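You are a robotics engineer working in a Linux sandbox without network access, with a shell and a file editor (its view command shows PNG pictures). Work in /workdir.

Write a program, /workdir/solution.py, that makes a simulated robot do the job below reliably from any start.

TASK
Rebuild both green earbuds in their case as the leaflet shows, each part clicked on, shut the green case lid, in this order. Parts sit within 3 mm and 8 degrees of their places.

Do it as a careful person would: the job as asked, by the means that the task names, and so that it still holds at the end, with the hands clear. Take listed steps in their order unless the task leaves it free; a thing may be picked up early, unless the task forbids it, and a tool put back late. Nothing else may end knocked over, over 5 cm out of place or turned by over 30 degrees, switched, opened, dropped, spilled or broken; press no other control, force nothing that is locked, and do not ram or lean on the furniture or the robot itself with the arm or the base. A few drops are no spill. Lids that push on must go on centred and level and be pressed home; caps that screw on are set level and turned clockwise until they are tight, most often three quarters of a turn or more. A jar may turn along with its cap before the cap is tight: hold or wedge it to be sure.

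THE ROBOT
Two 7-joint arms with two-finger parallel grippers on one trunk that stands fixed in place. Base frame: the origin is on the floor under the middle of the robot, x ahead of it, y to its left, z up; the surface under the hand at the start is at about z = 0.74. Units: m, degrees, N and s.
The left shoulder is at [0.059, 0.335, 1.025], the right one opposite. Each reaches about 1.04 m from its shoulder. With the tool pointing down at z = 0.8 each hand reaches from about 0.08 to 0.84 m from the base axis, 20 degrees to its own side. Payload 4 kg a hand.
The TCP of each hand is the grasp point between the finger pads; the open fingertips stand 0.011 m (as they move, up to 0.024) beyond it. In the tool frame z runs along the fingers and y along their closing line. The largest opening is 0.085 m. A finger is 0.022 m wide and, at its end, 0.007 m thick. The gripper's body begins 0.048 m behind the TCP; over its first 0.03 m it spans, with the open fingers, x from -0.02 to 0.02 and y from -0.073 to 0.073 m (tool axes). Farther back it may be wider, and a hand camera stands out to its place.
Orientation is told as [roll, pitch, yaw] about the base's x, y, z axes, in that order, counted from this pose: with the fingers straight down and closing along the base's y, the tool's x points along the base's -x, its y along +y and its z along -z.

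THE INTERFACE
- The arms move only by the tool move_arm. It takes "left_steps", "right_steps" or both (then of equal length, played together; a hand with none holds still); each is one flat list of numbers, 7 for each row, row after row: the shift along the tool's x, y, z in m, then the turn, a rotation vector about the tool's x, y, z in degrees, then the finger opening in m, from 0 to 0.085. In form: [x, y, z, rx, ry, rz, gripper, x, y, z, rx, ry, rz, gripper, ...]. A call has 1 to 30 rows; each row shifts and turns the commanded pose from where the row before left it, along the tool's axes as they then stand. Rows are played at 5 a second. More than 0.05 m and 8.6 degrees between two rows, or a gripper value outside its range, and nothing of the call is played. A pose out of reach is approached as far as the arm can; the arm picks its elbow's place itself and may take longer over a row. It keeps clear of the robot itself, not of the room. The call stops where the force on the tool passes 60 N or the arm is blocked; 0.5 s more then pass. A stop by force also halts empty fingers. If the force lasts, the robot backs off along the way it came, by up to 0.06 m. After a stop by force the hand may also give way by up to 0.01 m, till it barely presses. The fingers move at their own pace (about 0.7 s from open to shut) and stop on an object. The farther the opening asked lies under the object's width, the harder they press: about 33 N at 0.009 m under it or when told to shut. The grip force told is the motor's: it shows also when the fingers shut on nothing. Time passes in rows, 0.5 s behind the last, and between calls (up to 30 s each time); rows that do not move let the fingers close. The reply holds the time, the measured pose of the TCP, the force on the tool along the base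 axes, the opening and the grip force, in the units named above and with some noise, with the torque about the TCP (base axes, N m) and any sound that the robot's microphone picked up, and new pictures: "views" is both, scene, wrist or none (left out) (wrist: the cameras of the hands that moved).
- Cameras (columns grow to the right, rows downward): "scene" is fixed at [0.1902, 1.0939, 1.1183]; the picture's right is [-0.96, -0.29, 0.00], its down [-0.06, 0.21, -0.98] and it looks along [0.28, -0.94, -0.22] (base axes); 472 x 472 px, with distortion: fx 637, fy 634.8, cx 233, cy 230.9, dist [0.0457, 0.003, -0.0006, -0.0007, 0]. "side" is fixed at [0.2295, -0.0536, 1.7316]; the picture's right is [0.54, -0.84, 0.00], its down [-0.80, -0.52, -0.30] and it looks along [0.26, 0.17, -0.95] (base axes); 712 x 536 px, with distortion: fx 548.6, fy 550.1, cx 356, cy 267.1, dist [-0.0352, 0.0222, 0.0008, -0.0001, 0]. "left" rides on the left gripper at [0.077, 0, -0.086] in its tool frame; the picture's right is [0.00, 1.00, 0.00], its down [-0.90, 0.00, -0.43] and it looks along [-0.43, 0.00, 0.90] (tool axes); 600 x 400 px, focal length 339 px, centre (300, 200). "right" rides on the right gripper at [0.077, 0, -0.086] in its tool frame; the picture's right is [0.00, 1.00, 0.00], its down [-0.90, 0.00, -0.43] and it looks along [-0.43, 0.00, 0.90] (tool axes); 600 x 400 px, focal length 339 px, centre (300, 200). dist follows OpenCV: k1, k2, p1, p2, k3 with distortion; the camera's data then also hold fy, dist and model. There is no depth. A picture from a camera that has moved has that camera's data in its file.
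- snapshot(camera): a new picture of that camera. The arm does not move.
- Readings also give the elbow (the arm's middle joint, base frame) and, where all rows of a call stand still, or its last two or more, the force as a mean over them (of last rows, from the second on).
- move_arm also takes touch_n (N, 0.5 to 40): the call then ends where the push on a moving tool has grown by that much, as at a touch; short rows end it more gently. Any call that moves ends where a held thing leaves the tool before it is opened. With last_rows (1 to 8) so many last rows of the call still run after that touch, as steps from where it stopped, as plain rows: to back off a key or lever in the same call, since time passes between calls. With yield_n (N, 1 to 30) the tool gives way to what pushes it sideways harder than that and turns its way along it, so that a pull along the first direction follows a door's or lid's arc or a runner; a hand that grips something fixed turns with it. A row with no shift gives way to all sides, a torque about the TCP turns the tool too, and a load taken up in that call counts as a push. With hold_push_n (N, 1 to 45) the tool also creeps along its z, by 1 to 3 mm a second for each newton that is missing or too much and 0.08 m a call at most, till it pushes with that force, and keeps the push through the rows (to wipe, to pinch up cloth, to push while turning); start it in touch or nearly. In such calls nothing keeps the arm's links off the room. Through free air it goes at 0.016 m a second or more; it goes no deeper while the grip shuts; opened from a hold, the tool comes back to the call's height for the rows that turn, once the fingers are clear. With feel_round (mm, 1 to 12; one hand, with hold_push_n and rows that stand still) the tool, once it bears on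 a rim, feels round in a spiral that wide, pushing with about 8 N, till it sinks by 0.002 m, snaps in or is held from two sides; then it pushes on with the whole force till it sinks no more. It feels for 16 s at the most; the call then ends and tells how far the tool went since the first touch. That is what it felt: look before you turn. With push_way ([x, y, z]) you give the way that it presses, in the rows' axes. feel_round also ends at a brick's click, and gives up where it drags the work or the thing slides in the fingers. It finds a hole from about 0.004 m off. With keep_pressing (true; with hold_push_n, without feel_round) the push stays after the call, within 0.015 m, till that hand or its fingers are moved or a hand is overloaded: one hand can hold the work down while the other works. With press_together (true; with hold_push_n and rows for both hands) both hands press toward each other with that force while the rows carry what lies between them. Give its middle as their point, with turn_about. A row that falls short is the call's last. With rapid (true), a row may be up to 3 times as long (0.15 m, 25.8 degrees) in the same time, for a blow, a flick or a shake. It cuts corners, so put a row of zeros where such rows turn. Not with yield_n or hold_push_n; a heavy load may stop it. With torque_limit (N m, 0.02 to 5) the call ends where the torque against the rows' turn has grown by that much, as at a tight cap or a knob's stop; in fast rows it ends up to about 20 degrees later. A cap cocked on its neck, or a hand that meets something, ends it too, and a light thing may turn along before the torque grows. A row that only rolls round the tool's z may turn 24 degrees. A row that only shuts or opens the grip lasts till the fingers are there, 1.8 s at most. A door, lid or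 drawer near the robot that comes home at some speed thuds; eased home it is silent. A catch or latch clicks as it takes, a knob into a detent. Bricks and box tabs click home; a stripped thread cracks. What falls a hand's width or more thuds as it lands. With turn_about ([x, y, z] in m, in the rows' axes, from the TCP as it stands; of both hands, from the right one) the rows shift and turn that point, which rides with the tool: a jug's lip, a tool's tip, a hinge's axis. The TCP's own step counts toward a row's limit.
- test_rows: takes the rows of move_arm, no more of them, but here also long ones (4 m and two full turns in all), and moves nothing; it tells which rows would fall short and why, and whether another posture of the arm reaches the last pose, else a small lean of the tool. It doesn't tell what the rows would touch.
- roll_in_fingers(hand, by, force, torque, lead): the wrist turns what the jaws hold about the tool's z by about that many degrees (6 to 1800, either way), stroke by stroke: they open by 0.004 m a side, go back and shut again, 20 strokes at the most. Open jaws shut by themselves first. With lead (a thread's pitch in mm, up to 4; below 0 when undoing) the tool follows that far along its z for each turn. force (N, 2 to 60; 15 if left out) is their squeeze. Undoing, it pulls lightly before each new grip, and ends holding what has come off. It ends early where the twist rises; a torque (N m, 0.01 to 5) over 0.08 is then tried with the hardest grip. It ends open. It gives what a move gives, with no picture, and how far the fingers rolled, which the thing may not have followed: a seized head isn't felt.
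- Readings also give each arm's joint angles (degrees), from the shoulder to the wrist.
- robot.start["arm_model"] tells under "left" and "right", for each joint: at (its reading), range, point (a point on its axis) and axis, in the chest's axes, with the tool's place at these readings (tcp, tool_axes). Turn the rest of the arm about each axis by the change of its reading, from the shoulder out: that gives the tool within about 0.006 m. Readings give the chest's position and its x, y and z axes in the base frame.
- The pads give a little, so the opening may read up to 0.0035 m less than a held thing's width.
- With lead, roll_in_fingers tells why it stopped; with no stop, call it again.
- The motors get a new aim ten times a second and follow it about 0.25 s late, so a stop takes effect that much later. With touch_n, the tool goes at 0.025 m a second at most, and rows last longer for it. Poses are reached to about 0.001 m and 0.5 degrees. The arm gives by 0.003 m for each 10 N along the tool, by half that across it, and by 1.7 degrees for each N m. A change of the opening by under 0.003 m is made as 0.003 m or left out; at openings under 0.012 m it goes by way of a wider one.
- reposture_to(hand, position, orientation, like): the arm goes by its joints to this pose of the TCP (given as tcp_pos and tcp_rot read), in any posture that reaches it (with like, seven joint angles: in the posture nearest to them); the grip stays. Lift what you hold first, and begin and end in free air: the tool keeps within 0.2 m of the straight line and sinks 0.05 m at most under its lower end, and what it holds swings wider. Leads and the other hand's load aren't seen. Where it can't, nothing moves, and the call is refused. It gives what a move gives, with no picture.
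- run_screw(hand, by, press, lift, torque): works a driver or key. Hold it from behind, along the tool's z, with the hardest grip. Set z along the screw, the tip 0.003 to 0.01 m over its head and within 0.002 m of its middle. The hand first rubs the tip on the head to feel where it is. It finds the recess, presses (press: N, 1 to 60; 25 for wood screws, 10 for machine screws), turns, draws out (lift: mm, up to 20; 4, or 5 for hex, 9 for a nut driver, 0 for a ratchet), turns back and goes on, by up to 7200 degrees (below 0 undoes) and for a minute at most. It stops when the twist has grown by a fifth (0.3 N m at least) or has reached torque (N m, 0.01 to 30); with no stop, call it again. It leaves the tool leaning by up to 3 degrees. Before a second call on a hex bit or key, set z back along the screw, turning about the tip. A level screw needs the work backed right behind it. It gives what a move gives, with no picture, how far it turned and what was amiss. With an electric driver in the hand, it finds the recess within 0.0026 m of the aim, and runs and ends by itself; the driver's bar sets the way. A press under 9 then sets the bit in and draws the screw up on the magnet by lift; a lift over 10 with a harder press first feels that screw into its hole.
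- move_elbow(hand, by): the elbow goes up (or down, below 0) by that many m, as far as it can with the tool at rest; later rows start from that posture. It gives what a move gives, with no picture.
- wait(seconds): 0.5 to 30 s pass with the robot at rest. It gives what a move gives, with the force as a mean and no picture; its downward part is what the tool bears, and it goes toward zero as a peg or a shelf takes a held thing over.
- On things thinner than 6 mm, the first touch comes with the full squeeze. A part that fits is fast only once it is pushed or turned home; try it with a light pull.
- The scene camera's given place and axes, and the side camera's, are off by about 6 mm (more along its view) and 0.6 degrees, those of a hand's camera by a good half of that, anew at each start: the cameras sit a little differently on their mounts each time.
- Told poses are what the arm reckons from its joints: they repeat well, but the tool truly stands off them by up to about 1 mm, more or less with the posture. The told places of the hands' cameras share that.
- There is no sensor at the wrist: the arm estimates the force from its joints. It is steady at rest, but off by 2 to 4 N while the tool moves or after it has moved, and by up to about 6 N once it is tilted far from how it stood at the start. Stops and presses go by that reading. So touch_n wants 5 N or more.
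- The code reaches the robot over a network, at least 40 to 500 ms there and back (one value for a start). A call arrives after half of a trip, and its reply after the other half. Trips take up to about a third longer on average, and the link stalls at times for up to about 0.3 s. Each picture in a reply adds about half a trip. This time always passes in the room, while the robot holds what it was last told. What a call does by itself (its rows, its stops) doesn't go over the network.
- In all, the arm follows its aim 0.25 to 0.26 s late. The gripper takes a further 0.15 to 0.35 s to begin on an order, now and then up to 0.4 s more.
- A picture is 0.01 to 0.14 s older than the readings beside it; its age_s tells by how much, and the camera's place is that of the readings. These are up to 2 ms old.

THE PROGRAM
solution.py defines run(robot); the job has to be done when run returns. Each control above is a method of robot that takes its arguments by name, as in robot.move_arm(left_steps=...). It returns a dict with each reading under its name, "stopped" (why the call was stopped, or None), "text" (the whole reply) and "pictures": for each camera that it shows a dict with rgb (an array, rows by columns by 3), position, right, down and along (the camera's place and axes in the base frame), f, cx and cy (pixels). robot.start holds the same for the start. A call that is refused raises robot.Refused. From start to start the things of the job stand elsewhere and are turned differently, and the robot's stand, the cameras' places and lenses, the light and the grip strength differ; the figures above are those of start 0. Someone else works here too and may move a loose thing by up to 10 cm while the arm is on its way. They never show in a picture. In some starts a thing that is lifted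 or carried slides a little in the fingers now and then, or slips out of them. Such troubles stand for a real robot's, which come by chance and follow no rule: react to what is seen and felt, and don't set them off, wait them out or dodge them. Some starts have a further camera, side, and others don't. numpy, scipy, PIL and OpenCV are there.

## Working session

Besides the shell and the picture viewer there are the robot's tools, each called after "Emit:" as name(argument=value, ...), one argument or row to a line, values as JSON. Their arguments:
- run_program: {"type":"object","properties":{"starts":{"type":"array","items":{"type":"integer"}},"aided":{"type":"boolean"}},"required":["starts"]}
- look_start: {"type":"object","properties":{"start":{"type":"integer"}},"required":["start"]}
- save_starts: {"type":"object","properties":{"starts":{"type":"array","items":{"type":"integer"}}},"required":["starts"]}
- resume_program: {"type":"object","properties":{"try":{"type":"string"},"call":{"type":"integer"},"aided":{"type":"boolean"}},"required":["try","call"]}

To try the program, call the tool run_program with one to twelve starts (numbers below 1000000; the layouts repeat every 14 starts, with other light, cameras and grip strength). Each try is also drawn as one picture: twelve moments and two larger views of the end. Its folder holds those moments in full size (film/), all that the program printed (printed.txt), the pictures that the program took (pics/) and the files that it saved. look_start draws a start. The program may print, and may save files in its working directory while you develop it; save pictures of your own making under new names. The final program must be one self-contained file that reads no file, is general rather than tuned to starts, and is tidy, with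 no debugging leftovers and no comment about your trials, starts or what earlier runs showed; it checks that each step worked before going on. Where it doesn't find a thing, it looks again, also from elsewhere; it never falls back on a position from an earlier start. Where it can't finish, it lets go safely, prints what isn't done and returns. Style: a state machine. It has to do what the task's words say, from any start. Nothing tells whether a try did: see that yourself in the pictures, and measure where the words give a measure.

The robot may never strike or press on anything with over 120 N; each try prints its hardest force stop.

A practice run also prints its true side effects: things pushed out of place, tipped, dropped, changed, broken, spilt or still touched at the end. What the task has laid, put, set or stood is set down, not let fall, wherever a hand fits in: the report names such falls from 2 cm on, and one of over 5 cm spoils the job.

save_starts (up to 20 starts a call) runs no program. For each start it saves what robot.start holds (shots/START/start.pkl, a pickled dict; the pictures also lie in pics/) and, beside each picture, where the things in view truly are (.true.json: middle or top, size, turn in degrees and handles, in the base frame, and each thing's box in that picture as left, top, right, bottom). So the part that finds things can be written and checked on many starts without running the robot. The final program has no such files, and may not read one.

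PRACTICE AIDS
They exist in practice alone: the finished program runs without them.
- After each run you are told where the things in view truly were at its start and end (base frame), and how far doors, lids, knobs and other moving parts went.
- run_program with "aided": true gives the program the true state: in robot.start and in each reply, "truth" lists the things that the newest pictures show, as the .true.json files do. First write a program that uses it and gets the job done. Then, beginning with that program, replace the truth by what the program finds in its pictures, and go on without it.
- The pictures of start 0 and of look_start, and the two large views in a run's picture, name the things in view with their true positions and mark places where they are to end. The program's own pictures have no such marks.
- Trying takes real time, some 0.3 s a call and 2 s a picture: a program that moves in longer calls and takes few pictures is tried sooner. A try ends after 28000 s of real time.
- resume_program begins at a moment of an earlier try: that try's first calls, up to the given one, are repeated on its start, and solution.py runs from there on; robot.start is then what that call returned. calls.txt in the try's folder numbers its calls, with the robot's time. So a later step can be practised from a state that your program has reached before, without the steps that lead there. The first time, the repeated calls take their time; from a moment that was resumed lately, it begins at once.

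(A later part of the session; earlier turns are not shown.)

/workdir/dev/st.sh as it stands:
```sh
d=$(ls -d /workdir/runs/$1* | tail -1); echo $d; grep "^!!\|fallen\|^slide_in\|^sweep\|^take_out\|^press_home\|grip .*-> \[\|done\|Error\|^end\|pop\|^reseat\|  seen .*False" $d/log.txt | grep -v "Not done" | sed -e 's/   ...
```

```bash
cd /workdir && cat src/c_see.py | sed -n 1,300p
```

```text
# ---------------------------------------------------------------------------------------- seeing

FOCUS, CENTRE = 339.2, np.array([299.5, 199.5])
ALL_PIXELS = np.dstack(np.meshgrid(np.arange(600), np.arange(400)))
END_REACH = np.arange(-4.5, 4.5, 0.1)
MAT_COLOUR, BENCH_COLOUR = np.array([170.0, 77.0, 55.0]), np.array([70.0, 70.0, 70.0])


def grown(mask, radius):
    """The mask dilated by radius, or eroded if that is below 0."""
    disc = cv2.getStructuringElement(cv2.MORPH_ELLIPSE, (2 * abs(radius) + 1,) * 2)
    return (cv2.dilate if radius > 0 else cv2.erode)(mask.astype(np.uint8), disc) > 0


def blobs(mask, least):
    """The connected pieces of a mask with at least that many cells, largest first."""
    count, labels, stats, _ = cv2.connectedComponentsWithStats(mask.astype(np.uint8))
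    order = sorted(range(1, count), key=lambda i: -stats[i, cv2.CC_STAT_AREA])
    return [labels == i for i in order if stats[i, cv2.CC_STAT_AREA] >= least]


def sampled(image, pixels):
    return cv2.remap(image, pixels.astype(np.float32), None, cv2.INTER_LINEAR)


def to_pixels(seen):
    return CENTRE + FOCUS * seen[..., :2] / np.maximum(seen[..., 2:], 5.0)


def coverage(rgb, core):
    """The share of each pixel that the colour of the core covers, against what lies round it."""
    def mean_over(mask):
        weight = cv2.GaussianBlur(mask.astype(np.float32), (0, 0), 2.0)
        return cv2.GaussianBlur(rgb * mask[..., None], (0, 0), 2.0) / (weight[..., None] + 1e-9)

    inner, outer = grown(core, -1), grown(core, 1)
    own = mean_over(inner + np.float32(0.05) * core)
    other = mean_over(~grown(core, 2) + np.float32(0.02) * ~core)
    share = np.sum((rgb - other) * (own - other), 2) / (np.sum((own - other) ** 2, 2) + 1)
    return np.where(grown(core, -2), 1, np.clip(share, 0, 1) * grown(outer, 1))


class Shot:
    """A picture of a hand's camera, with the place that it was taken from."""

    def __init__(self, hand, picture=None):
        picture = picture or hand.picture()
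        self.rgb = picture['rgb'].astype(np.float32)
        axes = picture_axes(picture) @ hand.told_lens_axes.T
        self.tool = Frame(hand.tcp + TIP * axes[:, 2], axes)
        self.lens = Frame(self.tool.out(hand.lens_place), axes @ hand.lens_axes)
        self.opening = hand.opening
        self.hidden = np.zeros(self.rgb.shape[:2], bool)
        for side in (-1, 1):
            inner, back = self.opening / 2, drawn_back(self.opening)
            for half, outer, near, far in ((PAD_HALF, PAD_THICK, 0, 38), (15, 34, 33, 60), (21, 34, 48, 85)):
                corners = product((-half, half), (side * inner, side * (inner + outer)), (-back - near, -back - far))
                self.hidden |= self.outline(self.tool.out(list(corners)))
        self.hidden = grown(self.hidden, 1)

    def pixels(self, points):
        return to_pixels(self.lens.into(points))

    def outline(self, points):
        mask = np.zeros(self.rgb.shape[:2], np.uint8)
        hull = cv2.convexHull(np.round(16 * self.pixels(points)).astype(np.int32))
        return cv2.fillConvexPoly(mask, hull, 1, shift=4) > 0

    def ground(self, pixels, height):
        rays = np.concatenate([(pixels - CENTRE) / FOCUS, np.ones_like(pixels[..., :1])], -1) @ self.lens.axes.T
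        return self.lens.place + rays * (height - self.lens.place[2]) / np.minimum(rays[..., 2:], -0.05)

    def shows(self, points):
        return sampled((~self.hidden).astype(np.float32), self.pixels(points)[None])[0] > 0.99

    def sort_colours(self, bench, gloss=True):
        """Evens out light and colour cast against the mat and the bench, then tells the colours apart.

        With gloss, pale spots amid green count as its highlights.
        """
        off_mat = (np.abs(bench.mat.into(self.ground(ALL_PIXELS, MAT_TOP))[..., :2]) - MAT_SIZE / 2).max(2)
        ratio = self.rgb / np.where(off_mat[..., None] < 0, MAT_COLOUR, BENCH_COLOUR)
        plain = ~self.hidden & (np.abs(np.log(ratio + 1e-3)).max(2) < 0.4) & (off_mat < 200)
        gain = np.median(ratio[plain], 0) if plain.sum() > 500 else np.ones(3)
        glare = np.clip((self.rgb.max(2, keepdims=True) - 235) / 20, 0, 1)
        self.even = (self.rgb / (gain + glare * (gain.mean() - gain))).astype(np.float32)
        red, green, blue = cv2.split(cv2.GaussianBlur(self.even, (0, 0), 0.6))
        greenness = (green - red) / (green + red + 20)
        yellowness = green - blue - 0.25 * (red - green)
        is_green = (greenness > 0.05) & (yellowness > 5)
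        is_green |= gloss & grown(grown(is_green, 6), -6) & (green > 150) & (greenness > -0.05)
        is_gold = (yellowness > 20) & ~grown(is_green, 2)
        is_blue = (yellowness < -16) & (green < 150)
        coloured = is_green | is_gold | is_blue
        is_grey = (greenness > -0.12) & ~coloured
        is_pale = is_grey & (green > 112) & ~grown(is_green, 1)
        is_dark = is_grey & (green <= 112)
        is_blue |= (green < 70) & (blue > 0.6 * red + 4) & (off_mat < -2)
        self.cores = [is_green, is_green, is_gold, is_blue, is_pale, is_dark, is_gold | is_grey & (green > 80), is_grey]

        lid = grown(self.outline(bench.case.out(LID)), 2)
        shapes = [bench.case.out(np.vstack([CASE_RING, CASE_RING - 6 * UP]))]
        case = grown(sum(map(self.outline, shapes + [part.frame.out(part.kind.hull) for part in bench.built])), 2)
        prints = grown(sum(self.outline(bench.mat.out(points)) for points in PRINTS), 2) & ~coloured
        self.blind = [self.hidden | lid | unsure for unsure in (case, case, False, False, prints, prints, prints, prints)]
        floor = np.where(is_grey | coloured | is_blue, is_dark & (off_mat > -3), off_mat < 5)
        self.things = ~(floor | self.hidden | lid | case | prints)
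        self.bounds = [np.multiply.outer([-1, 1], np.ones(self.hidden.shape, np.float32))] * len(self.cores)
        return self

    def compare(self, earlier):
        """Lets only what is new since an earlier picture count. Green on green shows by catching more light."""
        def blurred(image, width):
            return cv2.GaussianBlur(image, (0, 0), width)

        new, old = (np.log(blurred(shot.even, 0.7) + 15) for shot in (self, earlier))
        pixels = earlier.pixels(self.ground(ALL_PIXELS, RIM_TOP))
        old = cv2.remap(old, pixels.astype(np.float32), None, cv2.INTER_CUBIC, borderMode=cv2.BORDER_REPLICATE)
        green = self.cores[GREEN] & earlier.cores[GREEN]
        rise = new - old - np.median((new - old)[green], 0)
        blur = 0.6 * np.hypot(*np.gradient(old, axis=(0, 1)))
        rise = np.sign(rise) * np.maximum(np.abs(rise) - blurred(blur, 0.7), 0)
        lit = rise[..., 1] - 0.8 * np.minimum(blurred(rise[..., 1], 5.0), 0)
        tint = np.ptp(blurred(rise, 0.8), axis=2)
        lit = np.minimum(np.maximum(lit / 0.05 - 0.5, tint / 0.1 - 1), 1)
        changed = np.clip(np.abs(rise).max(2) / 0.04 - 1, -1, 1)
        least = self.bounds[0][0]
        self.bounds = [np.array([np.minimum(tint / 0.11 - 1, 0.2), changed])] * len(self.cores)
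        self.bounds[GREEN], self.bounds[SHADED_GREEN] = np.array([least, lit]), np.array([least, np.clip(lit, 0, 0.5)])
        self.blind[GREEN] = self.blind[SHADED_GREEN] = self.hidden
        return self

    def evidence(self, point):
        """For each colour, from -1 to 1, how well the pixels round the point show it; 0 where they cannot tell."""
        half = int(FOCUS * 48 / np.linalg.norm(point - self.lens.place))
        corner = np.clip(self.pixels(point) - half, 0, np.array(self.hidden.shape[::-1]) - 8).astype(int)
        window = np.s_[corner[1]:corner[1] + 2 * half, corner[0]:corner[0] + 2 * half]
        layers = [np.clip(2 * coverage(self.even[window], core[window]) - 1, least[window], most[window]) * ~blind[window]
                  for core, (least, most), blind in zip(self.cores, self.bounds, self.blind)]
        layers = [cv2.GaussianBlur(layer.astype(np.float32), (0, 0), 0.7) for layer in layers]
        return Evidence(self.lens, corner - 1, np.pad(layers, ((0, 0), (1, 1), (1, 1))))

    def sort_things(self):
        """Splits what is not floor into blobs that may be parts, large things, and scraps of either at an edge."""
        edge = grown(np.pad(self.hidden[1:-1, 1:-1], 1, constant_values=True), 2)
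        small, large, cut = [], np.zeros_like(edge), np.zeros_like(edge)
        for blob in blobs(grown(grown(self.things, 1), -1), 20):
            if np.ptp(self.ground(np.argwhere(blob)[:, ::-1], MAT_TOP), axis=0).max() > 85:
                large |= blob
            elif (blob & edge).any():
                cut |= blob
            else:
                small.append(blob)
        return small, large, cut


Evidence = namedtuple('Evidence', 'lens corner layers')
Part = namedtuple('Part', 'kind frame score match studied', defaults=[False])


def strongest_edges(rgb, pixels, normals, reach):
    """Where, and how strongly, the colour changes most along each normal."""
    steps = np.arange(-reach - 1, reach + 1.01, 0.25)
    lines = pixels[:, None] + steps[:, None] * normals[:, None]
    along = normals[:, None, ::-1] * [-1, 1]
    profile = sum(sampled(rgb, lines + k * along) for k in (-1, 0, 1)) / 3
    change = gaussian_filter1d(np.linalg.norm(profile[:, 8:] - profile[:, :-8], axis=2), 1.5, axis=1)
    steps, rows = steps[4:-4], np.arange(len(pixels))
    peak = np.argmax(change * np.exp(-(steps / reach) ** 2 / 2), 1)
    for _ in range(4):
        peak = np.clip(peak, 1, len(steps) - 2)
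        before, best, after = (change[rows, peak + k] for k in (-1, 0, 1))
        found = steps[peak] + 0.25 * np.clip((before - after) / np.minimum(2 * (before - 2 * best + after), -1e-6), -1, 1)
        peak = peak + np.argmax([before, best, after], 0) - 1
    return pixels + found[:, None] * normals, best


def fit_edges(shots, drawn, values, reaches, trust):
    """Finds the values at which the edges drawn(shot, values) lie on those of the pictures.

    An edge is a pair of pixels close together. Also gives the share of the edges that were found.
    """
    start = values
    for reach in reaches:
        targets = []
        for shot in shots:
            pixels, onward = drawn(shot, values)
            normals = unit(onward - pixels)[:, ::-1] * [1, -1]
            found, strength = strongest_edges(shot.rgb, pixels, normals, reach)
            targets.append((shot, found, normals * np.clip(strength / 40, 0, 1)[:, None]))

        def misses(trial):
            return np.concatenate([np.sum((drawn(shot, trial)[0] - found) * normals, 1)
                                   for shot, found, normals in targets] + [(trial - start) * trust])

        values = least_squares(misses, values, loss='cauchy', f_scale=reach / 6).x
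    weights = np.concatenate([np.linalg.norm(normals, axis=1) for _, _, normals in targets])
    return values, np.mean((np.abs(misses(values)[:len(weights)]) < 0.7 * weights) & (weights > 0.25))


def finger_edges(opening):
    """Points on the outline of the finger pads, and points just beside them, in the tool's frame."""
    inner, outer, tip = opening / 2 + 0.09, opening / 2 + 6.59, -4.03 - drawn_back(opening)
    top, half = tip - 33.95, 11.04
    lines = [((half, inner + 1.5, tip), (half, outer, tip), 5), ((half, outer, tip), (half, outer + 0.12, top), 14),
             ((-11, inner, tip - 2), (-11, inner, top), 14), ((half, inner + 2, top), (half, outer, top), 4)]
    shares = [np.linspace(0.12, 0.88, count)[:, None] for _, _, count in lines]
    return [np.vstack([(np.add(a, (share + ahead) * np.subtract(b, a))) * [1, side, 1]
                       for (a, b, _), share in zip(lines, shares) for side in (-1, 1)]) for ahead in (0, 0.01)]


def fit_lens(hand, shots):
    """Corrects the camera's mount until the fingers show where they are."""
    def mount(values):
        return Frame(hand.lens_place + values[3:], hand.lens_axes @ spin('xyz', values[:3]))

    def drawn(shot, values):
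        return [to_pixels(mount(values).into(points)) for points in finger_edges(shot.opening)]

    shifts = np.array(list(product(np.arange(-6, 6.1, 0.75), np.arange(-6, 6.1, 0.75), np.arange(-15, 15.1, 1.5))))
    lined_up = 0
    for shot in shots:
        redness = cv2.GaussianBlur(np.clip(shot.rgb[..., 0] - shot.rgb[..., 1], 20, 50), (0, 0), 2.0)
        seen = mount(np.zeros(6)).into(finger_edges(shot.opening)[0])
        lined_up += sampled(np.hypot(*np.gradient(redness)), to_pixels(seen - shifts[:, None])).sum(1)
    start = np.r_[0, 0, 0, hand.lens_axes @ shifts[np.argmax(lined_up)]]
    values, share = fit_edges(shots, drawn, start, (5, 4, 3, 2, 2), np.repeat([0.5, 0.03], 3))
    return mount(values), share


def fit_outline(shots, ring, guess, reaches, keep):
    """The frame on the bench in which the kept points of a ring lie on edges of the pictures."""
    ends = ring, ring + 0.02 * (np.roll(ring, -1, 0) - np.roll(ring, 1, 0))
    kept = {shot: keep & shot.shows(guess.out(ring)) for shot in shots}

    def drawn(shot, values):
        return [shot.pixels(on_bench(*values).out(points[kept[shot]])) for points in ends]

    shots = [shot for shot in shots if kept[shot].sum() > 8]
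    if not shots:
        return guess, 0.0
    values, share = fit_edges(shots, drawn, np.array([*guess.place[:2], guess.yaw]), reaches, 0.02)
    return on_bench(*values), share


def red_patch(shot):
    """The outline on the bench of the largest red patch of a picture, if there is one."""
    red, green, blue = cv2.split(cv2.GaussianBlur(shot.rgb, (0, 0), 1.0))
    for patch in blobs((red > 1.6 * green + 5) & (red > 1.6 * blue) & (green < 2.2 * blue), 2500):
        return shot.ground(np.argwhere(patch)[::7, ::-1], MAT_TOP)[:, :2].astype(np.float32)


def agreement(kind, places, turns, views, skip=1):
    """The area, in square mm a view, that speaks for each pose less that which speaks against it; and their sum."""
    score, area = 0.0, 0.0
    points, normals = kind.points[::skip], skip * kind.normals[::skip]
    skyward = np.clip(2.5 * turns[:, 2].astype(np.float32) @ unit(normals).T - 0.75, 0, 1)
    weights = np.where(kind.metal[::skip], skyward, np.float32(1))
    colours = kind.colours[::skip] + ((kind.colours[::skip] == GREEN) & (skyward < 0.3))
    for lens, corner, layers in views:
        axes = np.swapaxes(lens.axes.T @ turns, 1, 2).astype(np.float32)
        seen = points @ axes + lens.into(places).astype(np.float32)[:, None]
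        eyes = np.einsum('kij,ki->kj', turns, unit(lens.place - places)).astype(np.float32)
        facing = weights * np.maximum(eyes @ normals.T, 0)
        pixels = np.clip(to_pixels(seen) - corner, 0, np.array(layers.shape[:0:-1]) - 1)
        pixels[..., 1] += colours * layers.shape[1]
        shown = facing * sampled(layers.reshape(-1, layers.shape[2]), pixels)
        score, area = score + shown.sum(1), area + np.abs(shown).sum(1)
    return score / len(views), area / len(views)


def climb(kind, views, poses, start, steps):
    """Betters the values that poses(values) turns into places and turns, until the pictures agree best."""
    probes = np.vstack([np.zeros(len(start)), np.diag(steps), -np.diag(steps)])

    def cost(scaled):
        places, turns, penalty = poses(start + scaled * steps + probes)
        costs = penalty - agreement(kind, places, turns, views)[0]
        return float(costs[0]), (costs[1:len(start) + 1] - costs[len(start) + 1:]).astype(float) / 2

    best = minimize(cost, np.zeros(len(start)), jac=True, method='L-BFGS-B',
                    options={'maxfun': 40, 'ftol': 1e-4, 'gtol': 0.01, 'maxls': 5})
    places, turns, _ = poses((start + best.x * steps)[None])
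    score, area = agreement(kind, places, turns, views)
    return Part(kind, Frame(places[0], turns[0]), -best.fun, score[0] / max(area[0], 15.0))


def lowest(kind, turns):
    return (turns[:, 2] @ kind.hull.T).min(1)


def fit_lying(kind, views, middles, floor, tilt=0.0):
    """The best pose, starting from these middles, for a part that lies on the floor, rolled over by tilt."""
    def poses(values):
        turns = spin('z', values[:, 2:]) @ spin('x', tilt)
        places = np.c_[values[:, :2] - (turns @ kind.middle)[:, :2], floor - lowest(kind, turns)]
        return places, turns, 0.0
```

```bash
cd /workdir && cat src/c_see.py | sed -n 300,540p
```

```text
    period = kind.symmetry if tilt in (0, 180) else 360
    trials = np.array([(*middle[:2], yaw) for middle in middles for yaw in np.arange(0, max(period, 1), 20.0)])
    start = trials[np.argmax(agreement(kind, *poses(trials)[:2], views[:2], skip=7)[0])]
    return climb(kind, views, poses, start, np.array([0.25, 0.25, 1.5]))


def fit_free(part, views, floor, roll=0.0):
    """The best pose near that of the part, however it leans."""
    kind, middle = part.kind, part.frame.out(part.kind.middle)
    axes = part.frame.axes @ spin('x', roll)
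    middle[2] = max(middle[2], floor - lowest(kind, axes[None])[0] + (axes @ kind.middle)[2])

    def poses(values):
        turns = axes @ Rotation.from_rotvec(values[:, 3:], degrees=True).as_matrix()
        places = values[:, :3] - turns @ kind.middle
        sunk = np.maximum(floor - 0.3 - places[:, 2] - lowest(kind, turns), 0)
        lean = np.degrees(np.arccos(np.clip(turns[:, 2] @ part.frame.axes[2], -1, 1)))
        return places, turns, 10 * sunk ** 2 + 0.002 * abs(part.score) * np.hypot(lean, 2)

    steps = np.array([0.25, 0.25, 0.35, *np.degrees(0.7 / np.hypot(np.roll(kind.size, 1), np.roll(kind.size, 2)))])
    return climb(kind, views, poses, np.r_[middle, 0, 0, 0], steps)


def fit_shifted(part, views):
    """The part shifted over the floor as fits best."""
    def poses(values):
        return part.frame.place + values @ np.eye(2, 3), np.tile(part.frame.axes, (len(values), 1, 1)), 0.0

    return climb(part.kind, views, poses, np.zeros(2), np.full(2, 0.25))


def end_lines(kind, frame, lens):
    """Two short lines along a part, outward through the ends of its outline as seen from the lens."""
    rows = to_pixels(lens.into(frame.out(kind.hull)))[:, 1]
    ends = kind.hull[[rows.argmin(), rows.argmax()]] * [1, 0, 1]
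    return frame.out(ends[:, None] + np.sign(ends[:, None] * [1, 0, 0]) * END_REACH[:, None])


def slide_in_fingers(shot, kind, held):
    """How far toward the camera's far side each end of a held part shows, against the red of the mat."""
    lines = end_lines(kind, shot.tool.carrying(held), shot.lens)
    redness = cv2.blur(shot.even[..., 0] - shot.even[..., 1], (5, 1))
    rises = gaussian_filter1d(sampled(redness, shot.pixels(lines)), 4, axis=1, order=1)
    return np.where(rises.max(1) > 1.5, END_REACH[rises.argmax(1)] * [-1, 1], np.inf)


def likeliest(fits, known=()):
    """The best fit, with a handicap for lying the wrong way up and for being a third of its kind."""
    def likelihood(fit):
        spare = sum(part.kind is fit.kind for part in known) >= len(WELLS)
        return fit.score - abs(fit.score) * (0.1 * (fit.frame.tilt > 45) + 0.3 * spare)

    return max(fits, key=likelihood)


def middle_of(part):
    return part.frame.out(part.kind.middle)


def around(point, reach):
    ticks = np.arange(-reach, reach + 1, 2.5)
    return point + np.array(list(product(ticks, ticks, (0,))))


def turned_over(part, axis):
    axes = part.frame.axes @ spin(axis, 180)
    return part._replace(frame=Frame(middle_of(part) - axes @ part.kind.middle, axes))


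def right_side_up(part, shots):
    """A flat green shell has the same outline either way up; only its hollow side shows shadows."""
    kind = part.kind
    if kind not in (BODY, STEM_LID) or part.frame.tilt > 20:
        return part
    top = part.frame.out(kind.points[unit(kind.normals)[:, 2] > 0.9] * [1, 0.8, 1])
    tones = [np.log(sampled(shot.rgb, shot.pixels(top)[None])[0, :, 1] + 5) for shot in shots]
    hollow = np.ptp(np.percentile(tones, [8, 92], axis=1), axis=0).mean() > 0.25
    return part if hollow == (kind is BODY) else turned_over(part, 'x')


def lying_fits(mark, views, middles, floor):
    return [fit_lying(kind, views, middles, floor, roll) for kind in LEAFLET_ORDER if kind.mark == mark for roll in kind.rolls]


def identify(shot, blob, shots, bench):
    """The part that explains a blob best, in the pictures that show its place."""
    seen = shot.ground(np.argwhere(blob)[:, ::-1], MAT_TOP + 1)
    point = seen.mean(0)
    near = sorted(shots, key=lambda other: (other is not shot, np.linalg.norm(other.lens.place - point)))
    views = [other.evidence(point) for other in near if other.shows(point[None])[0]][:3]
    middles = 3.0 * np.unique(np.round(seen[:, :2] / 3.0), axis=0)
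    for mark in (GREEN, BLUE, LIGHT):
        if shot.cores[mark][blob].mean() > 0.2:
            return likeliest(lying_fits(mark, views, middles, bench.floor(point)), bench.built)


def find_parts(shots, bench):
    """All loose parts that the pictures show, the surest first."""
    spots = [(shot, blob, shot.ground(np.argwhere(blob).mean(0)[::-1], MAT_TOP))
             for shot in shots for blob in shot.sort_things()[0]]
    parts = []
    for shot, blob, point in sorted(spots, key=lambda spot: np.linalg.norm(spot[0].lens.place - spot[2])):
        pixel_area = (np.linalg.norm(shot.lens.place - point) / FOCUS) ** 2
        while bench.clutter.under(point, 7) < BENCH + 18 and shot.shows(point[None])[0]:
            explained = sum((shot.outline(part.frame.out(part.kind.hull)) for part in parts), np.zeros(blob.shape))
            rest = blobs(blob & ~grown(explained, 3), 25 / pixel_area)
            part = rest and identify(shot, rest[0], shots, bench)
            if (not part or part.match < (-0.2 if part.kind is BOARD else 0.18) or abs(part.score) < 1
                    or any(np.linalg.norm(middle_of(part) - middle_of(other)) < 5 for other in parts)):
                break
            parts.append(part)
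    return sorted(parts, key=lambda part: -part.match)


def examine(part, shots, bench):
    """The part as close pictures show it, and whether it stands upright by itself on an even floor.

    The top of a part on its side is taken to point the way it was last known to.
    """
    point = middle_of(part)
    views, floor = [shot.evidence(point) for shot in shots], bench.floor(point)
    fits = lying_fits(part.kind.mark, views, around(point, 2.5), floor)
    fits += [fit_lying(part.kind, views, around(point, 12.5), floor, roll) for roll in part.kind.rolls]
    lying = likeliest(fits, [other for other in bench.loose + bench.built if other is not part])
    if np.all(np.abs(bench.relief(without=part).under(lying.frame.out(lying.kind.points), 1) - floor) < 0.1):
        on_its_side = abs(lying.frame.tilt - 90) < 1 and lying.kind is not EAR_TIP
        if on_its_side and lying.frame.axes[:, 2] @ part.frame.axes[:, 2] < 0:
            return turned_over(lying, 'y'), False
        lying = right_side_up(lying, shots)
        return lying, lying.frame.tilt < 1
    fits = [likeliest(fit for fit in fits if fit.kind is lying.kind and abs(fit.frame.tilt - roll) < 1) for roll in lying.kind.rolls]
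    floor = min(bench.floor(corner) for corner in lying.frame.out(lying.kind.hull))
    leaning = [fit_free(fit, views, floor) for fit in fits] + [fit_free(fits[0], views, floor, roll) for roll in (-45, 45)]
    return likeliest(leaning), False


def find_fallen(kind, shots, case, relief, chance):
    """The pose of a part that has come to lie in or by the case, from pictures compared with earlier ones.

    Poses are drawn by lot, then again and again more closely round the best ones.
    """
    count = 20000
    views = [shot.evidence(case.out([-8, 0, 15])) for shot in shots]
    grid = case.out(list(product(range(-48, 36, 2), range(-44, 45, 2), range(6, 34, 3))))
    seen = [sampled(layers[kind.mark], to_pixels(lens.into(grid))[None] - corner)[0] for lens, corner, layers in views]
    odds = np.maximum(np.mean(seen, 0), 0.01).astype(float) ** 3
    middles = chance.choice(grid, count, p=odds / odds.sum()) + chance.normal(0, 1, (count, 3)) * [kind.size[0] / 5, 3, 1]
    angles = np.c_[chance.choice(kind.rolls + (0, 0), count), np.zeros(count), case.yaw + chance.uniform(-180, 180, count)]
    angles[::2, 2] = case.yaw + chance.normal(0, 8, count // 2) * (1 + 30 * kind.round)
    scatter = np.r_[1, 1, 1, np.degrees(2 / np.hypot(np.roll(kind.size, 1), np.roll(kind.size, 2)))]
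    values = np.c_[middles, angles + chance.normal(0, 2, (count, 3)) * scatter[3:]]

    def frames(values):
        turns = spin('xyz', values[..., 3:])
        return Frame(values[..., :3] - turns @ kind.middle, turns)

    def rated(values, skip):
        places, turns = frames(values)
        points = kind.points[::23] @ np.swapaxes(turns, 1, 2) + places[:, None]
        afloat = np.maximum((points[..., 2] - relief.under(points, 1)).min(1), 0)
        sunk = np.maximum(relief.under(points, 0) - points[..., 2], 0).mean(1)
        shown = agreement(kind, places, turns, views, skip)[0]
        return shown - 0.2 * np.abs(shown) * np.minimum(1 - turns[:, 2, 2], 0.5) - 3 * afloat ** 2 - 30 * sunk

    for width, kept in ((2.0, 400), (1.4, 200), (1.0, 100), (0.7, 50), (0.5, 25), (0.3, 25), (0, 1)):
        scores = np.concatenate([rated(batch, 7 if width > 1 else 3) for batch in np.split(values, len(values) // 500)])
        best = values[np.argsort(-scores)[:kept]]
        values = np.repeat(best, 20, 0) + chance.normal(0, width, (20 * kept, 6)) * scatter
    return Part(kind, frames(best[0]), scores.max(), 1.0)


class Relief:
    """Heights over a grid of square millimetres."""
    SHAPE = (850, 1150)

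    def __init__(self, corner, heights):
        self.corner, self.widened = corner, {0: heights.astype(np.float32)}

    def cells(self, points):
        cells = (points[..., :2] - self.corner).astype(int)
        return np.clip(cells[..., 0], 0, self.SHAPE[0] - 1), np.clip(cells[..., 1], 0, self.SHAPE[1] - 1)

    def plus(self, *clouds):
        heights = self.widened[0].copy()
        for points in clouds:
            np.maximum.at(heights, self.cells(points), points[:, 2].astype(np.float32))
        return Relief(self.corner, heights)

    def under(self, points, margin):
        """The greatest height within the margin round each point."""
        if margin not in self.widened:
            disc = np.hypot(*np.mgrid[-margin:margin + 1, -margin:margin + 1]) < margin + 0.5
            self.widened[margin] = cv2.dilate(self.widened[0], disc.astype(np.uint8))
        return self.widened[margin][self.cells(points)]


class Bench:
    """What is known of the mat, the case, the parts and whatever else is in the way."""

    def __init__(self, mat):
        self.mat, self.case = mat, Frame(mat.out(CASE_ON_MAT), mat.axes)
        self.clutter = Relief(mat.place[:2] - (420, 650), np.full(Relief.SHAPE, BENCH))
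        self.loose, self.built = [], []
        self.mat_points = np.vstack([plate(MAT_SIZE, 0, 0, MAT_TOP - BENCH), fixture_points()])
        self.case_points = case_points()

    def floor(self, point):
        return MAT_TOP if np.all(np.abs(self.mat.into(point)[:2]) < MAT_SIZE / 2) else BENCH

    def is_in_case(self, part):
        return np.all(np.abs(self.case.into(part.frame.out(part.kind.hull))[:, :2]) < CASE_SIZE / 2 - 3, 1).any()

    def relief(self, without=None):
        parts = [part.frame.out(part.kind.points) for part in self.loose + self.built if part is not without]
        return self.clutter.plus(self.mat.out(self.mat_points), self.case.out(self.case_points), *parts)

    def map_clutter(self, shots):
        """Guesses heights for all that is not seen to be open floor.

        Thin things lie low, a bright sheet may lean up steeply, other wide things rise at once.
        """
        places = np.dstack([*(np.indices(Relief.SHAPE) + self.clutter.corner[:, None, None]), np.full(Relief.SHAPE, BENCH)])
        nearest, seen = np.full(Relief.SHAPE, np.inf), np.zeros((*Relief.SHAPE, 3), np.float32)
        for shot in shots:
            _, large, cut = shot.sort_things()
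            layers = sampled(np.dstack([~(shot.hidden | cut), ~large, shot.even.min(2) > 95]).astype(np.float32), shot.pixels(places))
            distance = np.where(layers[..., 0] > 0.99, np.linalg.norm(places - shot.lens.place, axis=2), np.inf)
            seen[distance < nearest] = layers[distance < nearest]
            nearest = np.minimum(nearest, distance)
        on_mat = self.mat.into(places)[..., :2]
        free = (seen[..., 1] > 0.5) & (np.abs(on_mat) < MAT_SIZE / 2 + 275).all(2)
        free &= grown(blobs(grown(free, -15), 0)[0], 21)
        wide = grown(grown(~free, -12), 15) & ~free
        sheet = grown(grown(grown(seen[..., 2] > 0.5, 2), -10), 30) | (on_mat[..., 0] < -MAT_SIZE[0] / 2)
        depth = cv2.distanceTransform(wide.astype(np.uint8), cv2.DIST_L2, 5)
        self.clutter = Relief(self.clutter.corner, BENCH + ~free * np.minimum(9 + 42 * (wide & ~sheet) + 1.8 * depth, 170))
```

```bash
cd /workdir && f(){ sed -e 's/  */ /g; s/ cpu[0-9]*//; s/\[ /[/g; s/ *\]/]/g; s/stick //; s/earbud //; s/ call / c/' | cut -c1-190; }; grep -B12 -A28 "battery did not go home" runs/059_start110/log.txt | f; echo ======; grep -A40 "speaker is no longer" runs/059_start111/log.txt | f; echo; grep "found" runs/059_start111/log.txt | cut -c1-420
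```

```text
 touch [-58.8 -8.6 3.9] y-0 p-0 f3.4 o12.5 g0 
 jaws 4.2 [-58.9 -8.7 3.8] y-0 p0 f3.4 o3.9 g5 
bring r battery c328 t414
 inhand [0.2 1.5] pic56 [-74.3 -40.7 40.2]
insert r battery c334 t419
 outline [0.3 -0.3] -0.1 0.96 pic57
 touch [11.7 13.5 12.8] y0 p0 f2.5 o3.9 g5 
 press [11.9 13.7 12.6] y0 p0 f6.4 o3.9 g5 
 jaws 14.0 [11.4 13.2 12.7] y0 p0 f0.2 o14.0 g0 
press_home r battery c349 t438
 touch [11.8 13.6 15.8] y-0 p0 f3.9 o0.0 g17 
 press [12.1 13.9 15.4] y-0 p-0 f24.5 o0.0 g18 
!! press_home: the battery did not go home
recover r battery c364 t458
inspect r battery c367 t461
 fallen battery [11.3 13.5 15.3] y-0 t2 s41 m1.00 pic60 
take_out r battery c380 t474
 jaws 4.2 [11.7 14.1 12.7] y-0 p0 f3.0 o3.9 g2 
put_aside r battery c390 t493
set_down r battery c391 t494
 touch [-58.7 -10.6 3.9] y0 p-0 f3.5 o3.9 g3 
 jaws 15.0 [-59.5 -10.1 4.] y0 p0 f0.8 o14.8 g0 
study r battery c400 t506
 seen battery [-59.1 -10.6 6.9] y-180 t90 s50 m0.92 False 3 pic63 
 grip right [-59.1 -3.1 4.] y-90 p0 o28.6 sq17.4 floor 744.0 held [-9.6 -0. -2.9] -> [-79.5 65.6 14.] y-90 p66
grasp r battery c413 t518
 touch [-58.9 -3.2 3.6] y-90 p0 f3.3 o28.3 g0 
 jaws 17.4 [-58.5 -3.5 4.] y-90 p0 f4.8 o20.8 g8 
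set_down r battery c427 t540
 touch [-79.7 65.7 14.3] y-90 p66 f3.3 o20.8 g8 
 jaws 30.6 [-79.7 65.6 14.4] y-90 p66 f0.5 o30.7 g0 
study r battery c436 t554
 seen battery [-79.9 55.5 6.] y8 t0 s82 m0.89 True 3 pic66 
 grip right [-79.9 55.5 4.] y8 p0 o13.0 sq4.2 floor 744.0 held [0. 0. 0.] -> False
grasp r battery c449 t568
 shifted m0.92 s76 [0.22 -0.2] pic67
 touch [-79.4 55.1 4.2] y9 p0 f3.5 o13.3 g0 
 jaws 4.2 [-79.1 54.1 4.1] y8 p0 f2.4 o6.0 g3 
bring r battery c463 t585
 inhand [1.7 0.5] pic68 [-75.2 -40.4 39.3]
insert r battery c469 t591
======
!! study: the speaker is no longer where it was seen
recover r speaker c1242 t2123
inspect r speaker c1243 t2125
 fallen speaker [38.2 -30.2 37.8] y-119 t81 s0 m1.00 pic199 
survey r speaker c1256 t2148
 found r tip[-104 221]1.0; dome[57 224]0.9; eaker[136 -45]0.9; r tip[-52 -45]0.9; dome[-72 88]0.8; eaker[-42 154]0.2
study l speaker c1290 t2202
 seen speaker [-40.6 154.3 7.2] y0 t0 s61 m0.75 True 3 pic211 
 grip left [-40.6 154.3 6.6] y0 p0 o22.0 sq7.0 floor 744.0 held [0. 0. 2.6] -> False
grasp l speaker c1302 t2221
 shifted m0.13 s10 [-0. 0.19] pic212
 touch [-40.2 154. 3.] y0 p-0 f-0.7 o22.4 g0 
 jaws 7.0 [-40.8 154.7 6.] y0 p0 f-3.3 o12.4 g18 
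bring l speaker c1319 t2249
 inhand [1.3 1.] pic213 [-80.7 -0.6 39.]
insert l speaker c1325 t2257
 outline [1.1 0.5] 0.3 0.99 pic214
 touch [-10.4 13.1 13.1] y0 p0 f-1.4 o12.4 g18 
 heard snap c1334 [-10.2 12.9 12.9] y-0 p-0 f5.7
 press [-10.2 12.9 12.9] y-0 p-0 f5.7 o12.4 g18 snap <snap>
 heard pop c1335 [-10.9 13.8 13.1] y0 p0 f-0.8
 jaws 20.0 [-10.8 13.7 13.1] y0 p0 f-1.9 o20.4 g0 
press_home l speaker c1338 t2280
 heard snap c1342 [-9.7 13.7 17.1] y0 p0 f-2.0
 touch [-9.7 13.3 16.8] y0 p0 f-0.1 o0.0 g18 
 press [-9.7 13.3 16.8] y0 p0 f-0.1 o0.0 g18 <snap>
study l speaker c1358 t2311
 seen speaker [137.4 -44.2 3.2] y-0 t0 s35 m0.72 True 3 pic220 
 grip left [141.3 -50.8 5.4] y120 p22 o20.2 sq9.0 floor 740.0 held [-9.1 0. 2.2] -> [-65.6 -3.6 9.4] y30 p22
grasp l speaker c1372 t2342
 shifted m0.86 s70 [1.48 -0.53] pic221
 touch [142.5 -51.6 3.] y120 p22 f-1.1 o20.0 g0 
 jaws 9.0 [141.7 -50.8 4.4] y120 p22 f-2.7 o12.4 g10 
set_down l speaker c1399 t2394
 touch [-66. -3.5 8.5] y30 p23 f-0.4 o12.4 g10 
 jaws 22.2 [-66. -3.5 8.6] y30 p23 f-2.7 o22.4 g0 
study l speaker c1408 t2414
 seen speaker [-59.7 0.2 7.2] y0 t0 s54 m0.68 True 3 pic224 
 grip left [-59.7 0.2 6.6] y0 p0 o22.0 sq7.0 floor 744.0 held [0. 0. 2.6] -> False
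grasp l speaker c1423 t2437
 shifted m0.19 s15 [-0.84 -0.11] pic225

    found  body[69 34]1.0;  body[-169  -52]1.0; r tip[-104  221]1.0; eaker[136 -45]0.9; dome[ 58 224]0.9; r tip[-52 -45]0.9; m lid[  10 -137]0.9; ttery[-73  37]0.8; m lid[ 17 125]0.8; dome[-72  88]0.8; ttery[ -70 -162]0.8; board[ -41 -106]0.3; eaker[-42 154]0.2; board[ 1 62]0.2
    found  body[70 34]1.0; r tip[-102  220]1.0;  body[-139    0]0.9; dome[ 59 223]0.9; eaker[138 -45]0.9; r tip[-51 -45]0.9; m lid[  12 -138]0.9; ttery[-72  37]0.8; m lid[ 18 124]0.8; ttery[ -69 -163]0.8; dome[-71  87]0.8; board[ -40 -106]0.3; eaker[-265 -436]0.3; eaker[-265 -447]0.3; board[ 4 62]0.1
    found  body[69 36]1.0; r tip[-104  221]1.0; dome[ 58 224]0.9; eaker[136 -44]0.9; r tip[-52 -45]0.9; m lid[  10 -137]0.9; ttery[-73  37]0.9; m lid[ 17 124]0.8; dome[-72  88]0.8; ttery[ -70 -162]0.8; board[ -40 -108]0.4; eaker[-42 154]0.3; board[ 3 63]0.1
    found  body[71 38]1.0; r tip[-104  221]1.0; dome[ 58 223]0.9; eaker[136 -44]0.9; r tip[-52 -45]0.9; ttery[-73  37]0.9; m lid[  10 -137]0.9; m lid[ 17 125]0.8; dome[-72  88]0.8; ttery[ -70 -162]0.8; board[ -41 -106]0.4; eaker[-42 154]0.3; board[ 3 62]0.1
    found  body[69 40]1.0; r tip[-104  221]1.0; dome[ 58 224]0.9; r tip[-52 -45]0.9; eaker[136 -45]0.9; ttery[-73  37]0.9; m lid[  10 -137]0.9; dome[-72  88]0.8; m lid[ 17 125]0.8; ttery[ -70 -162]0.8; board[ -40 -107]0.4; eaker[-42 154]0.2; board[ 3 63]0.2
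    found r tip[-104  221]1.0; eaker[136 -44]1.0; dome[ 58 223]0.9; r tip[-52 -45]0.9; m lid[  10 -137]0.8; m lid[ 17 125]0.8; dome[-72  88]0.8; board[-60   0]0.6; eaker[-267 -450]0.4; eaker[-266 -436]0.3; eaker[-42 154]0.2
    found r tip[-104  221]1.0; dome[ 57 224]0.9; eaker[136 -45]0.9; r tip[-52 -45]0.9; dome[-72  88]0.8; eaker[-42 154]0.2
```

```bash
cd /workdir && f(){ sed -e 's/  */ /g; s/ cpu[0-9]*//; s/\[ /[/g; s/ *\]/]/g; s/stick //; s/earbud //; s/ call / c/' | cut -c1-170; }; grep -B18 "jaws 4.2.*o3.9 g5" runs/059_start110/log.txt | head -20 | f; echo =====; grep -B8 -A12 "missed the ear tip" runs/059_start108/log.txt | f; echo =====; grep -v "found\|outline" runs/059_start111/log.txt | sed -n 20,100p | f; ls runs/059_start108; sed -n 1135,1152p runs/059_start108/calls.txt
```

```text
 jaws 19.0 [12.3 -12.8 12.2] y0 p-0 f2.3 o18.7 g0 
press_home r body c249 t316
 touch [2.2 -13.4 13.3] y-0 p0 f3.2 o0.0 g17 
 press [2.2 -13.4 13.2] y-0 p0 f6.8 o0.0 g17 
study r battery c270 t341
 seen battery [-9.3 -72. 8.5] y63 t12 s79 m0.92 False 3 pic51 
 grip right [-9.3 -72. 7.7] y-117 p0 o14.2 sq4.5 floor None held [-0.3 0.3 1.3] -> [-59.5 -9.9 7.2] y0 p0
grasp r battery c283 t354
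 jaws 4.5 [-9.4 -72.3 7.3] y-116 p0 f1.4 o6.5 g3 
set_down r battery c292 t369
 touch [-59.2 -9. 3.9] y-0 p0 f3.4 o6.0 g4 
 jaws 16.2 [-59.4 -9. 3.9] y-0 p0 f0.2 o16.1 g0 
study r battery c301 t384
 seen battery [-59. -8.9 6.] y-0 t0 s79 m0.87 True 3 pic54 
 grip right [-59. -8.9 4.] y-0 p0 o13.0 sq4.2 floor 744.0 held [0. 0. 0.] -> False
grasp r battery c314 t396
 shifted m0.92 s74 [0.33 0.06] pic55
 touch [-58.8 -8.6 3.9] y-0 p-0 f3.4 o12.5 g0 
 jaws 4.2 [-58.9 -8.7 3.8] y-0 p0 f3.4 o3.9 g5 
=====
 jaws 23.5 [-10.1 13.7 16.] y-0 p-0 f1.9 o23.6 g0 
study r ear tip c1123 t1613
 seen ear tip [-195. -89.2 4.2] y-0 t0 s95 m0.99 True 3 pic170 
 grip right [-195. -89.2 0.] y0 p0 o22.0 sq5.5 floor 740.0 held [0. 0. 0.] -> False
grasp r ear tip c1135 t1627
 shifted m0.97 s91 [0.17 0.] pic171
 touch [-195.1 -89. -0.7] y-0 p0 f5.8 o22.0 g0 
 jaws 5.5 [-193.6 -89.9 5.5] y0 p-0 f6.2 o4.4 g0 
!! grasp: the fingers missed the ear tip
recover r ear tip c1148 t1646
 jaws 8.0 [-194.5 -89.4 6.2] y0 p0 f5.6 o8.0 g0 
inspect r ear tip c1152 t1651
 fallen ear tip [-24.4 53.6 10.8] y-173 t14 s0 m1.00 pic174 
survey r ear tip c1163 t1665
 found r tip[12 221]0.9; r tip[-196 -85]0.9; eaker[-269 -390]0.4; eaker[-266 -455]0.4; eaker[-266 -414]0.3; eaker[-96 9]0.3; eaker[-266 -437]0.2
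study r ear tip c1198 t1696
 seen ear tip [-196.5 -84.8 4.2] y0 t0 s97 m1.00 True 3 pic186 
 grip right [-196.5 -84.8 0.] y0 p0 o22.0 sq5.5 floor 740.0 held [0. 0. 0.] -> False
grasp r ear tip c1208 t1732
 shifted m0.87 s75 [-0.2 -0.04] pic187
 touch [-195.5 -84.8 -0.7] y0 p0 f3.3 o21.7 g0 
=====
 touch [-131.3 0.1 -1.] y-3 p0 f1.4 o20.4 g0 
 jaws 6.5 [-131.5 0.5 0.5] y-3 p0 f-1.2 o9.6 g18 
bring l body c156 t258
 inhand [1.3 2.4] pic36 [-86.5 40.8 39.9]
!! bring: the body has slid in the fingers
recover l body c160 t263
put_aside l body c160 t263
set_down l body c161 t265
 touch [-130. 0.5 0.] y-0 p0 f1.0 o9.6 g18 
 jaws 22.0 [-130.4 0.5 0.] y-0 p0 f-1.7 o22.0 g0 
inspect l body c169 t279
 fallen body [32.5 -7.8 25.9] y-81 t22 s10 m1.00 pic39 
survey l body c182 t296
study r body c213 t349
 seen body [-139.1 -0.1 2.8] y-0 t0 s406 m0.91 True 3 pic51 
 grip right [-129.3 -0.1 1.1] y-0 p0 o20.0 sq6.5 floor 740.0 held [0. 0. 1.1] -> False
grasp r body c225 t372
 shifted m0.99 s439 [0.21 -0.04] pic52
 touch [-128.9 -0.1 -0.9] y-0 p0 f4.1 o20.4 g0 
 jaws 6.5 [-129. 0.9 0.7] y-0 p0 f0.2 o9.6 g18 
bring r body c243 t401
 inhand [-0.8 0.1] pic53 [-84.7 -40.7 40.1]
insert r body c249 t409
 touch [11.9 12.9 10.7] y-0 p0 f3.5 o9.6 g19 
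 press [12. 13. 10.6] y-0 p0 f6.3 o9.6 g18 
 jaws 19.0 [11.2 12.7 10.9] y-0 p0 f2.2 o18.8 g0 
press_home r body c262 t431
 touch [2.7 13.9 12.5] y0 p0 f3.2 o0.0 g18 
 press [3. 13.9 12.4] y0 p-0 f5.9 o0.0 g18 
study r body c284 t466
 seen body [68.4 34.1 6.4] y-46 t1 s309 m0.94 False 3 pic60 
sweep r body c297 t497
 touch [58.8 52.6 7.3] y-90 p0 f3.6 o0.0 g18 
 drag [58.4 64.7 7.2] y-90 p-0 f2.5 o0.0 g18 
inspect r body c315 t534
 fallen body [-51.1 51.2 9.9] y-1 t2 s0 m1.00 pic63 
survey r body c327 t551
study r body c361 t591
 seen body [68.4 36. 6.5] y-46 t1 s303 m0.94 False 3 pic75 
 grip left [54.9 52.1 7.] y120 p12 o22.7 sq15.0 floor None held [27.7 -5.4 9.4] -> [-158.8 6.7 11.9] y150 p0
study l body c374 t615
 seen body [69.4 36.3 6.] y-46 t1 s374 m0.96 False 3 pic78 
sweep l body c385 t681
 touch [59.9 54.6 7.6] y90 p0 f0.3 o0.0 g18 
 drag [58.9 67. 7.5] y90 p0 f1.5 o0.0 g18 
inspect l body c403 t715
 fallen body [36.4 6.5 36.] y-90 t25 s2 m1.00 pic81 
survey r body c418 t746
study r body c454 t786
 seen body [70.5 37.9 6.5] y-43 t1 s366 m0.93 False 3 pic93 
sweep r body c465 t843
 touch [60.2 51.9 7.5] y-90 p-0 f3.1 o0.0 g18 
 drag [59.6 65.2 7.3] y-90 p0 f3.2 o0.0 g18 
inspect r body c482 t879
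 fallen body [46.3 49.6 30.9] y131 t27 s0 m1.00 pic96 
survey r body c494 t896
study r body c528 t936
 seen body [68.3 39.4 6.2] y-49 t1 s304 m0.95 False 3 pic108 
 grip right [60.2 57.6 4.7] y-270 p0 o25.5 sq15.0 floor None held [25.6 -14.5 1.4] -> [-49.1 -148.5 5.5] y-210 p0
grasp r body c538 t979
 jaws 15.0 [60.3 57.7 3.7] y-270 p-0 f-0.1 o17.6 g10 
set_down r body c548 t1004
 touch [-49.9 -148.4 3.4] y-210 p-0 f2.0 o17.6 g11 
 jaws 27.5 [-49.9 -148.4 3.4] y-210 p-0 f-0.4 o28.1 g0 
study r body c557 t1022
 seen body [-29.7 -150.2 6.8] y10 t0 s340 m0.78 True 3 pic111 
 grip right [-20.1 -148.5 5.1] y10 p0 o20.0 sq6.5 floor 744.0 held [0. 0. 1.1] -> False
grasp r body c572 t1046
 shifted m0.95 s409 [0.63 -0.07] pic112
 touch [-19.5 -148.7 3.1] y10 p0 f3.1 o20.4 g0 
 jaws 6.5 [-19.7 -148.5 4.3] y10 p-0 f0.8 o9.6 g18 
bring r body c588 t1073
 inhand [-0.8 -0.] pic113 [-84.3 -40.7 41.3]
insert r body c594 t1081
 touch [12.2 -13.3 10.7] y0 p-0 f3.6 o9.6 g19 
 press [12.3 -13.2 10.5] y0 p-0 f6.7 o9.6 g19 
 jaws 19.0 [12.3 -13.1 11.2] y0 p-0 f1.8 o18.8 g0 
press_home r body c607 t1103
 touch [2.8 -13.2 12.5] y0 p-0 f3.1 o0.0 g18 
 press [2.9 -13.1 12.4] y0 p-0 f6.8 o0.0 g18 
study r battery c628 t1136
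calls.txt
film
film.png
log.txt
pics
printed.txt
solution.py
states.pkl
1135 1627.7 s test_rows
1136 1627.9 s test_rows
1137 1629.1 s move_arm
1138 1630.8 s move_arm
1139 1632.0 s move_arm
1140 1633.5 s move_arm
1141 1634.4 s move_arm
1142 1636.0 s move_arm
1143 1637.3 s move_arm
1144 1638.7 s move_arm
1145 1640.8 s move_arm
1146 1642.1 s move_arm
1147 1644.5 s move_arm
1148 1645.7 s move_arm
1149 1647.0 s move_arm
1150 1648.4 s move_arm
1151 1649.6 s move_arm
1152 1651.4 s move_arm
```

```bash
cd /workdir && cat dev/f2.py dev/crop.py; ls dev; python3 dev/crop.py runs/059_start111 195 196 210 212
```

```text
from rep import *
keep,fits,u,H=open_run(sys.argv[1]); ex=[f for f in fits if f[0]=='examine']; rows=[]
for i in eval(sys.argv[2]):
    (part,shots,bench),res=u(ex[i][1])
    for s in shots: s.sort_colours(bench)
    part=min(bench.loose,key=lambda q:np.linalg.norm(q.frame.place-part.frame.place))
    p,up=examine(part,shots,bench); m=middle_of(p); t=true_of(ex[i][2],p.kind,m); print(i,p.kind.name,bench.case.into(m),round(p.frame.yaw),round(p.frame.tilt),round(p.score),round(p.match,2),t and (bench.case.into(1000*np.array(t['centre'])),t['yaw'],t['tilt'])); row=[]
    for s in shots:
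        c=s.pixels(m); h=int(FOCUS*(p.kind.size[0]*.5+6)/np.linalg.norm(s.lens.place-m))
        cut=lambda im:cv2.resize(cv2.getRectSubPix(np.clip(im,0,255).astype(np.uint8),(2*h,2*h),tuple(map(float,c))),(200,200),interpolation=cv2.INTER_CUBIC)[...,::-1].copy()
        e=cut(s.even); P=p.frame.out(p.kind.points); vis=(p.kind.normals@p.frame.axes.T)@(s.lens.place-m)>0
        for q,col in zip(((s.pixels(P)-c)*100/h+100)[vis],p.kind.colours[vis]): cv2.circle(e,tuple(map(int,q)),1,[(0,255,0),(0,120,0),(0,200,255),(255,0,0),(255,255,255),(0,0,0),(255,255,0),(128,128,128)][col],-1)
        row+=[cut(s.even),e]
    rows.append(np.hstack(row+[row[0]*0]*(6-len(row))))
cv2.imwrite('/workdir/v/a.png',np.vstack(rows))
"""crop.py RUN n[:x0,y0,w,h] ... -> v/a.png (pictures by the trace's numbers)"""
import sys,glob,cv2,numpy as np
d='/workdir/runs/'+sys.argv[1]
fs=[f for f in sorted(glob.glob(d+'/pics/*.png'),key=lambda f:int(f.split('/')[-1].split('_')[0])) if not f.split('/')[-1].startswith('000')]
import re; m=re.search(r'pics (\d+)',open(d+'/log.txt').read()[-60:]); fs=fs[-int(m[1]):] if m else fs
ims=[]; box=None
for a in sys.argv[2:]:
    n,*b=a.split(':')
    if b: box=[int(v) for v in b[0].split(',')] if b[0] else None
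    im=cv2.imread(fs[int(n)-1])
    if box: x,y,w,h=box; im=cv2.resize(im[y:y+h,x:x+w],(400,int(400*h/w)),interpolation=cv2.INTER_CUBIC)
    cv2.putText(im,n,(4,14),0,0.5,(0,255,255),1); ims.append(im)
W=max(i.shape[1] for i in ims); H=max(i.shape[0] for i in ims); per=1200//W
ims=[cv2.copyMakeBorder(i,0,H-i.shape[0],0,W-i.shape[1],0) for i in ims]
per=min(per,len(ims)); ims+=[ims[0]*0]*(-len(ims)%per)
cv2.imwrite('/workdir/v/a.png',np.vstack([np.hstack(ims[i:i+per]) for i in range(0,len(ims),per)]))
ba.py
base.py
build.sh
cal.pkl
cal.py
collect.py
crop.py
d1.py
d2.py
d3.py
data.py
e1.py
e2.py
e3.py
e4.py
e5.py
f1.py
f2.py
fing.py
fing2.py
fx.pkl
glob_fit.py
gx0.pkl
gx1.pkl
hts.py
lay.py
log.sh
m1.py
mos.py
off.py
prep.py
rep.py
resume.py
st.sh
sub.py
sum.sh
t1.py
t10.py
t11.py
t12.py
t13.py
t2.py
t20.py
t21.py
t22.py
t3.py
t4.py
t5.py
t6.py
t7.py
t8.py
t9.py
trace.py
x0.npy
x_board.py
x_can.py
x_drop.py
x_feel.py
x_flip.py
x_grip.py
x_lid.py
x_peck.py
x_pull.py
x_pull2.py
x_pull3.py
x_settle.py
x_stress.py
x_wig.pyTraceback (most recent call last):
  File "/workdir/dev/crop.py", line 5, in <module>
    import re; m=re.search(r'pics (\d+)',open(d+'/log.txt').read()[-60:]); fs=fs[-int(m[1]):] if m else fs
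                                         ~~~~^^^^^^^^^^^^^^
FileNotFoundError: [Errno 2] No such file or directory: '/workdir/runs/runs/059_start111/log.txt'
```

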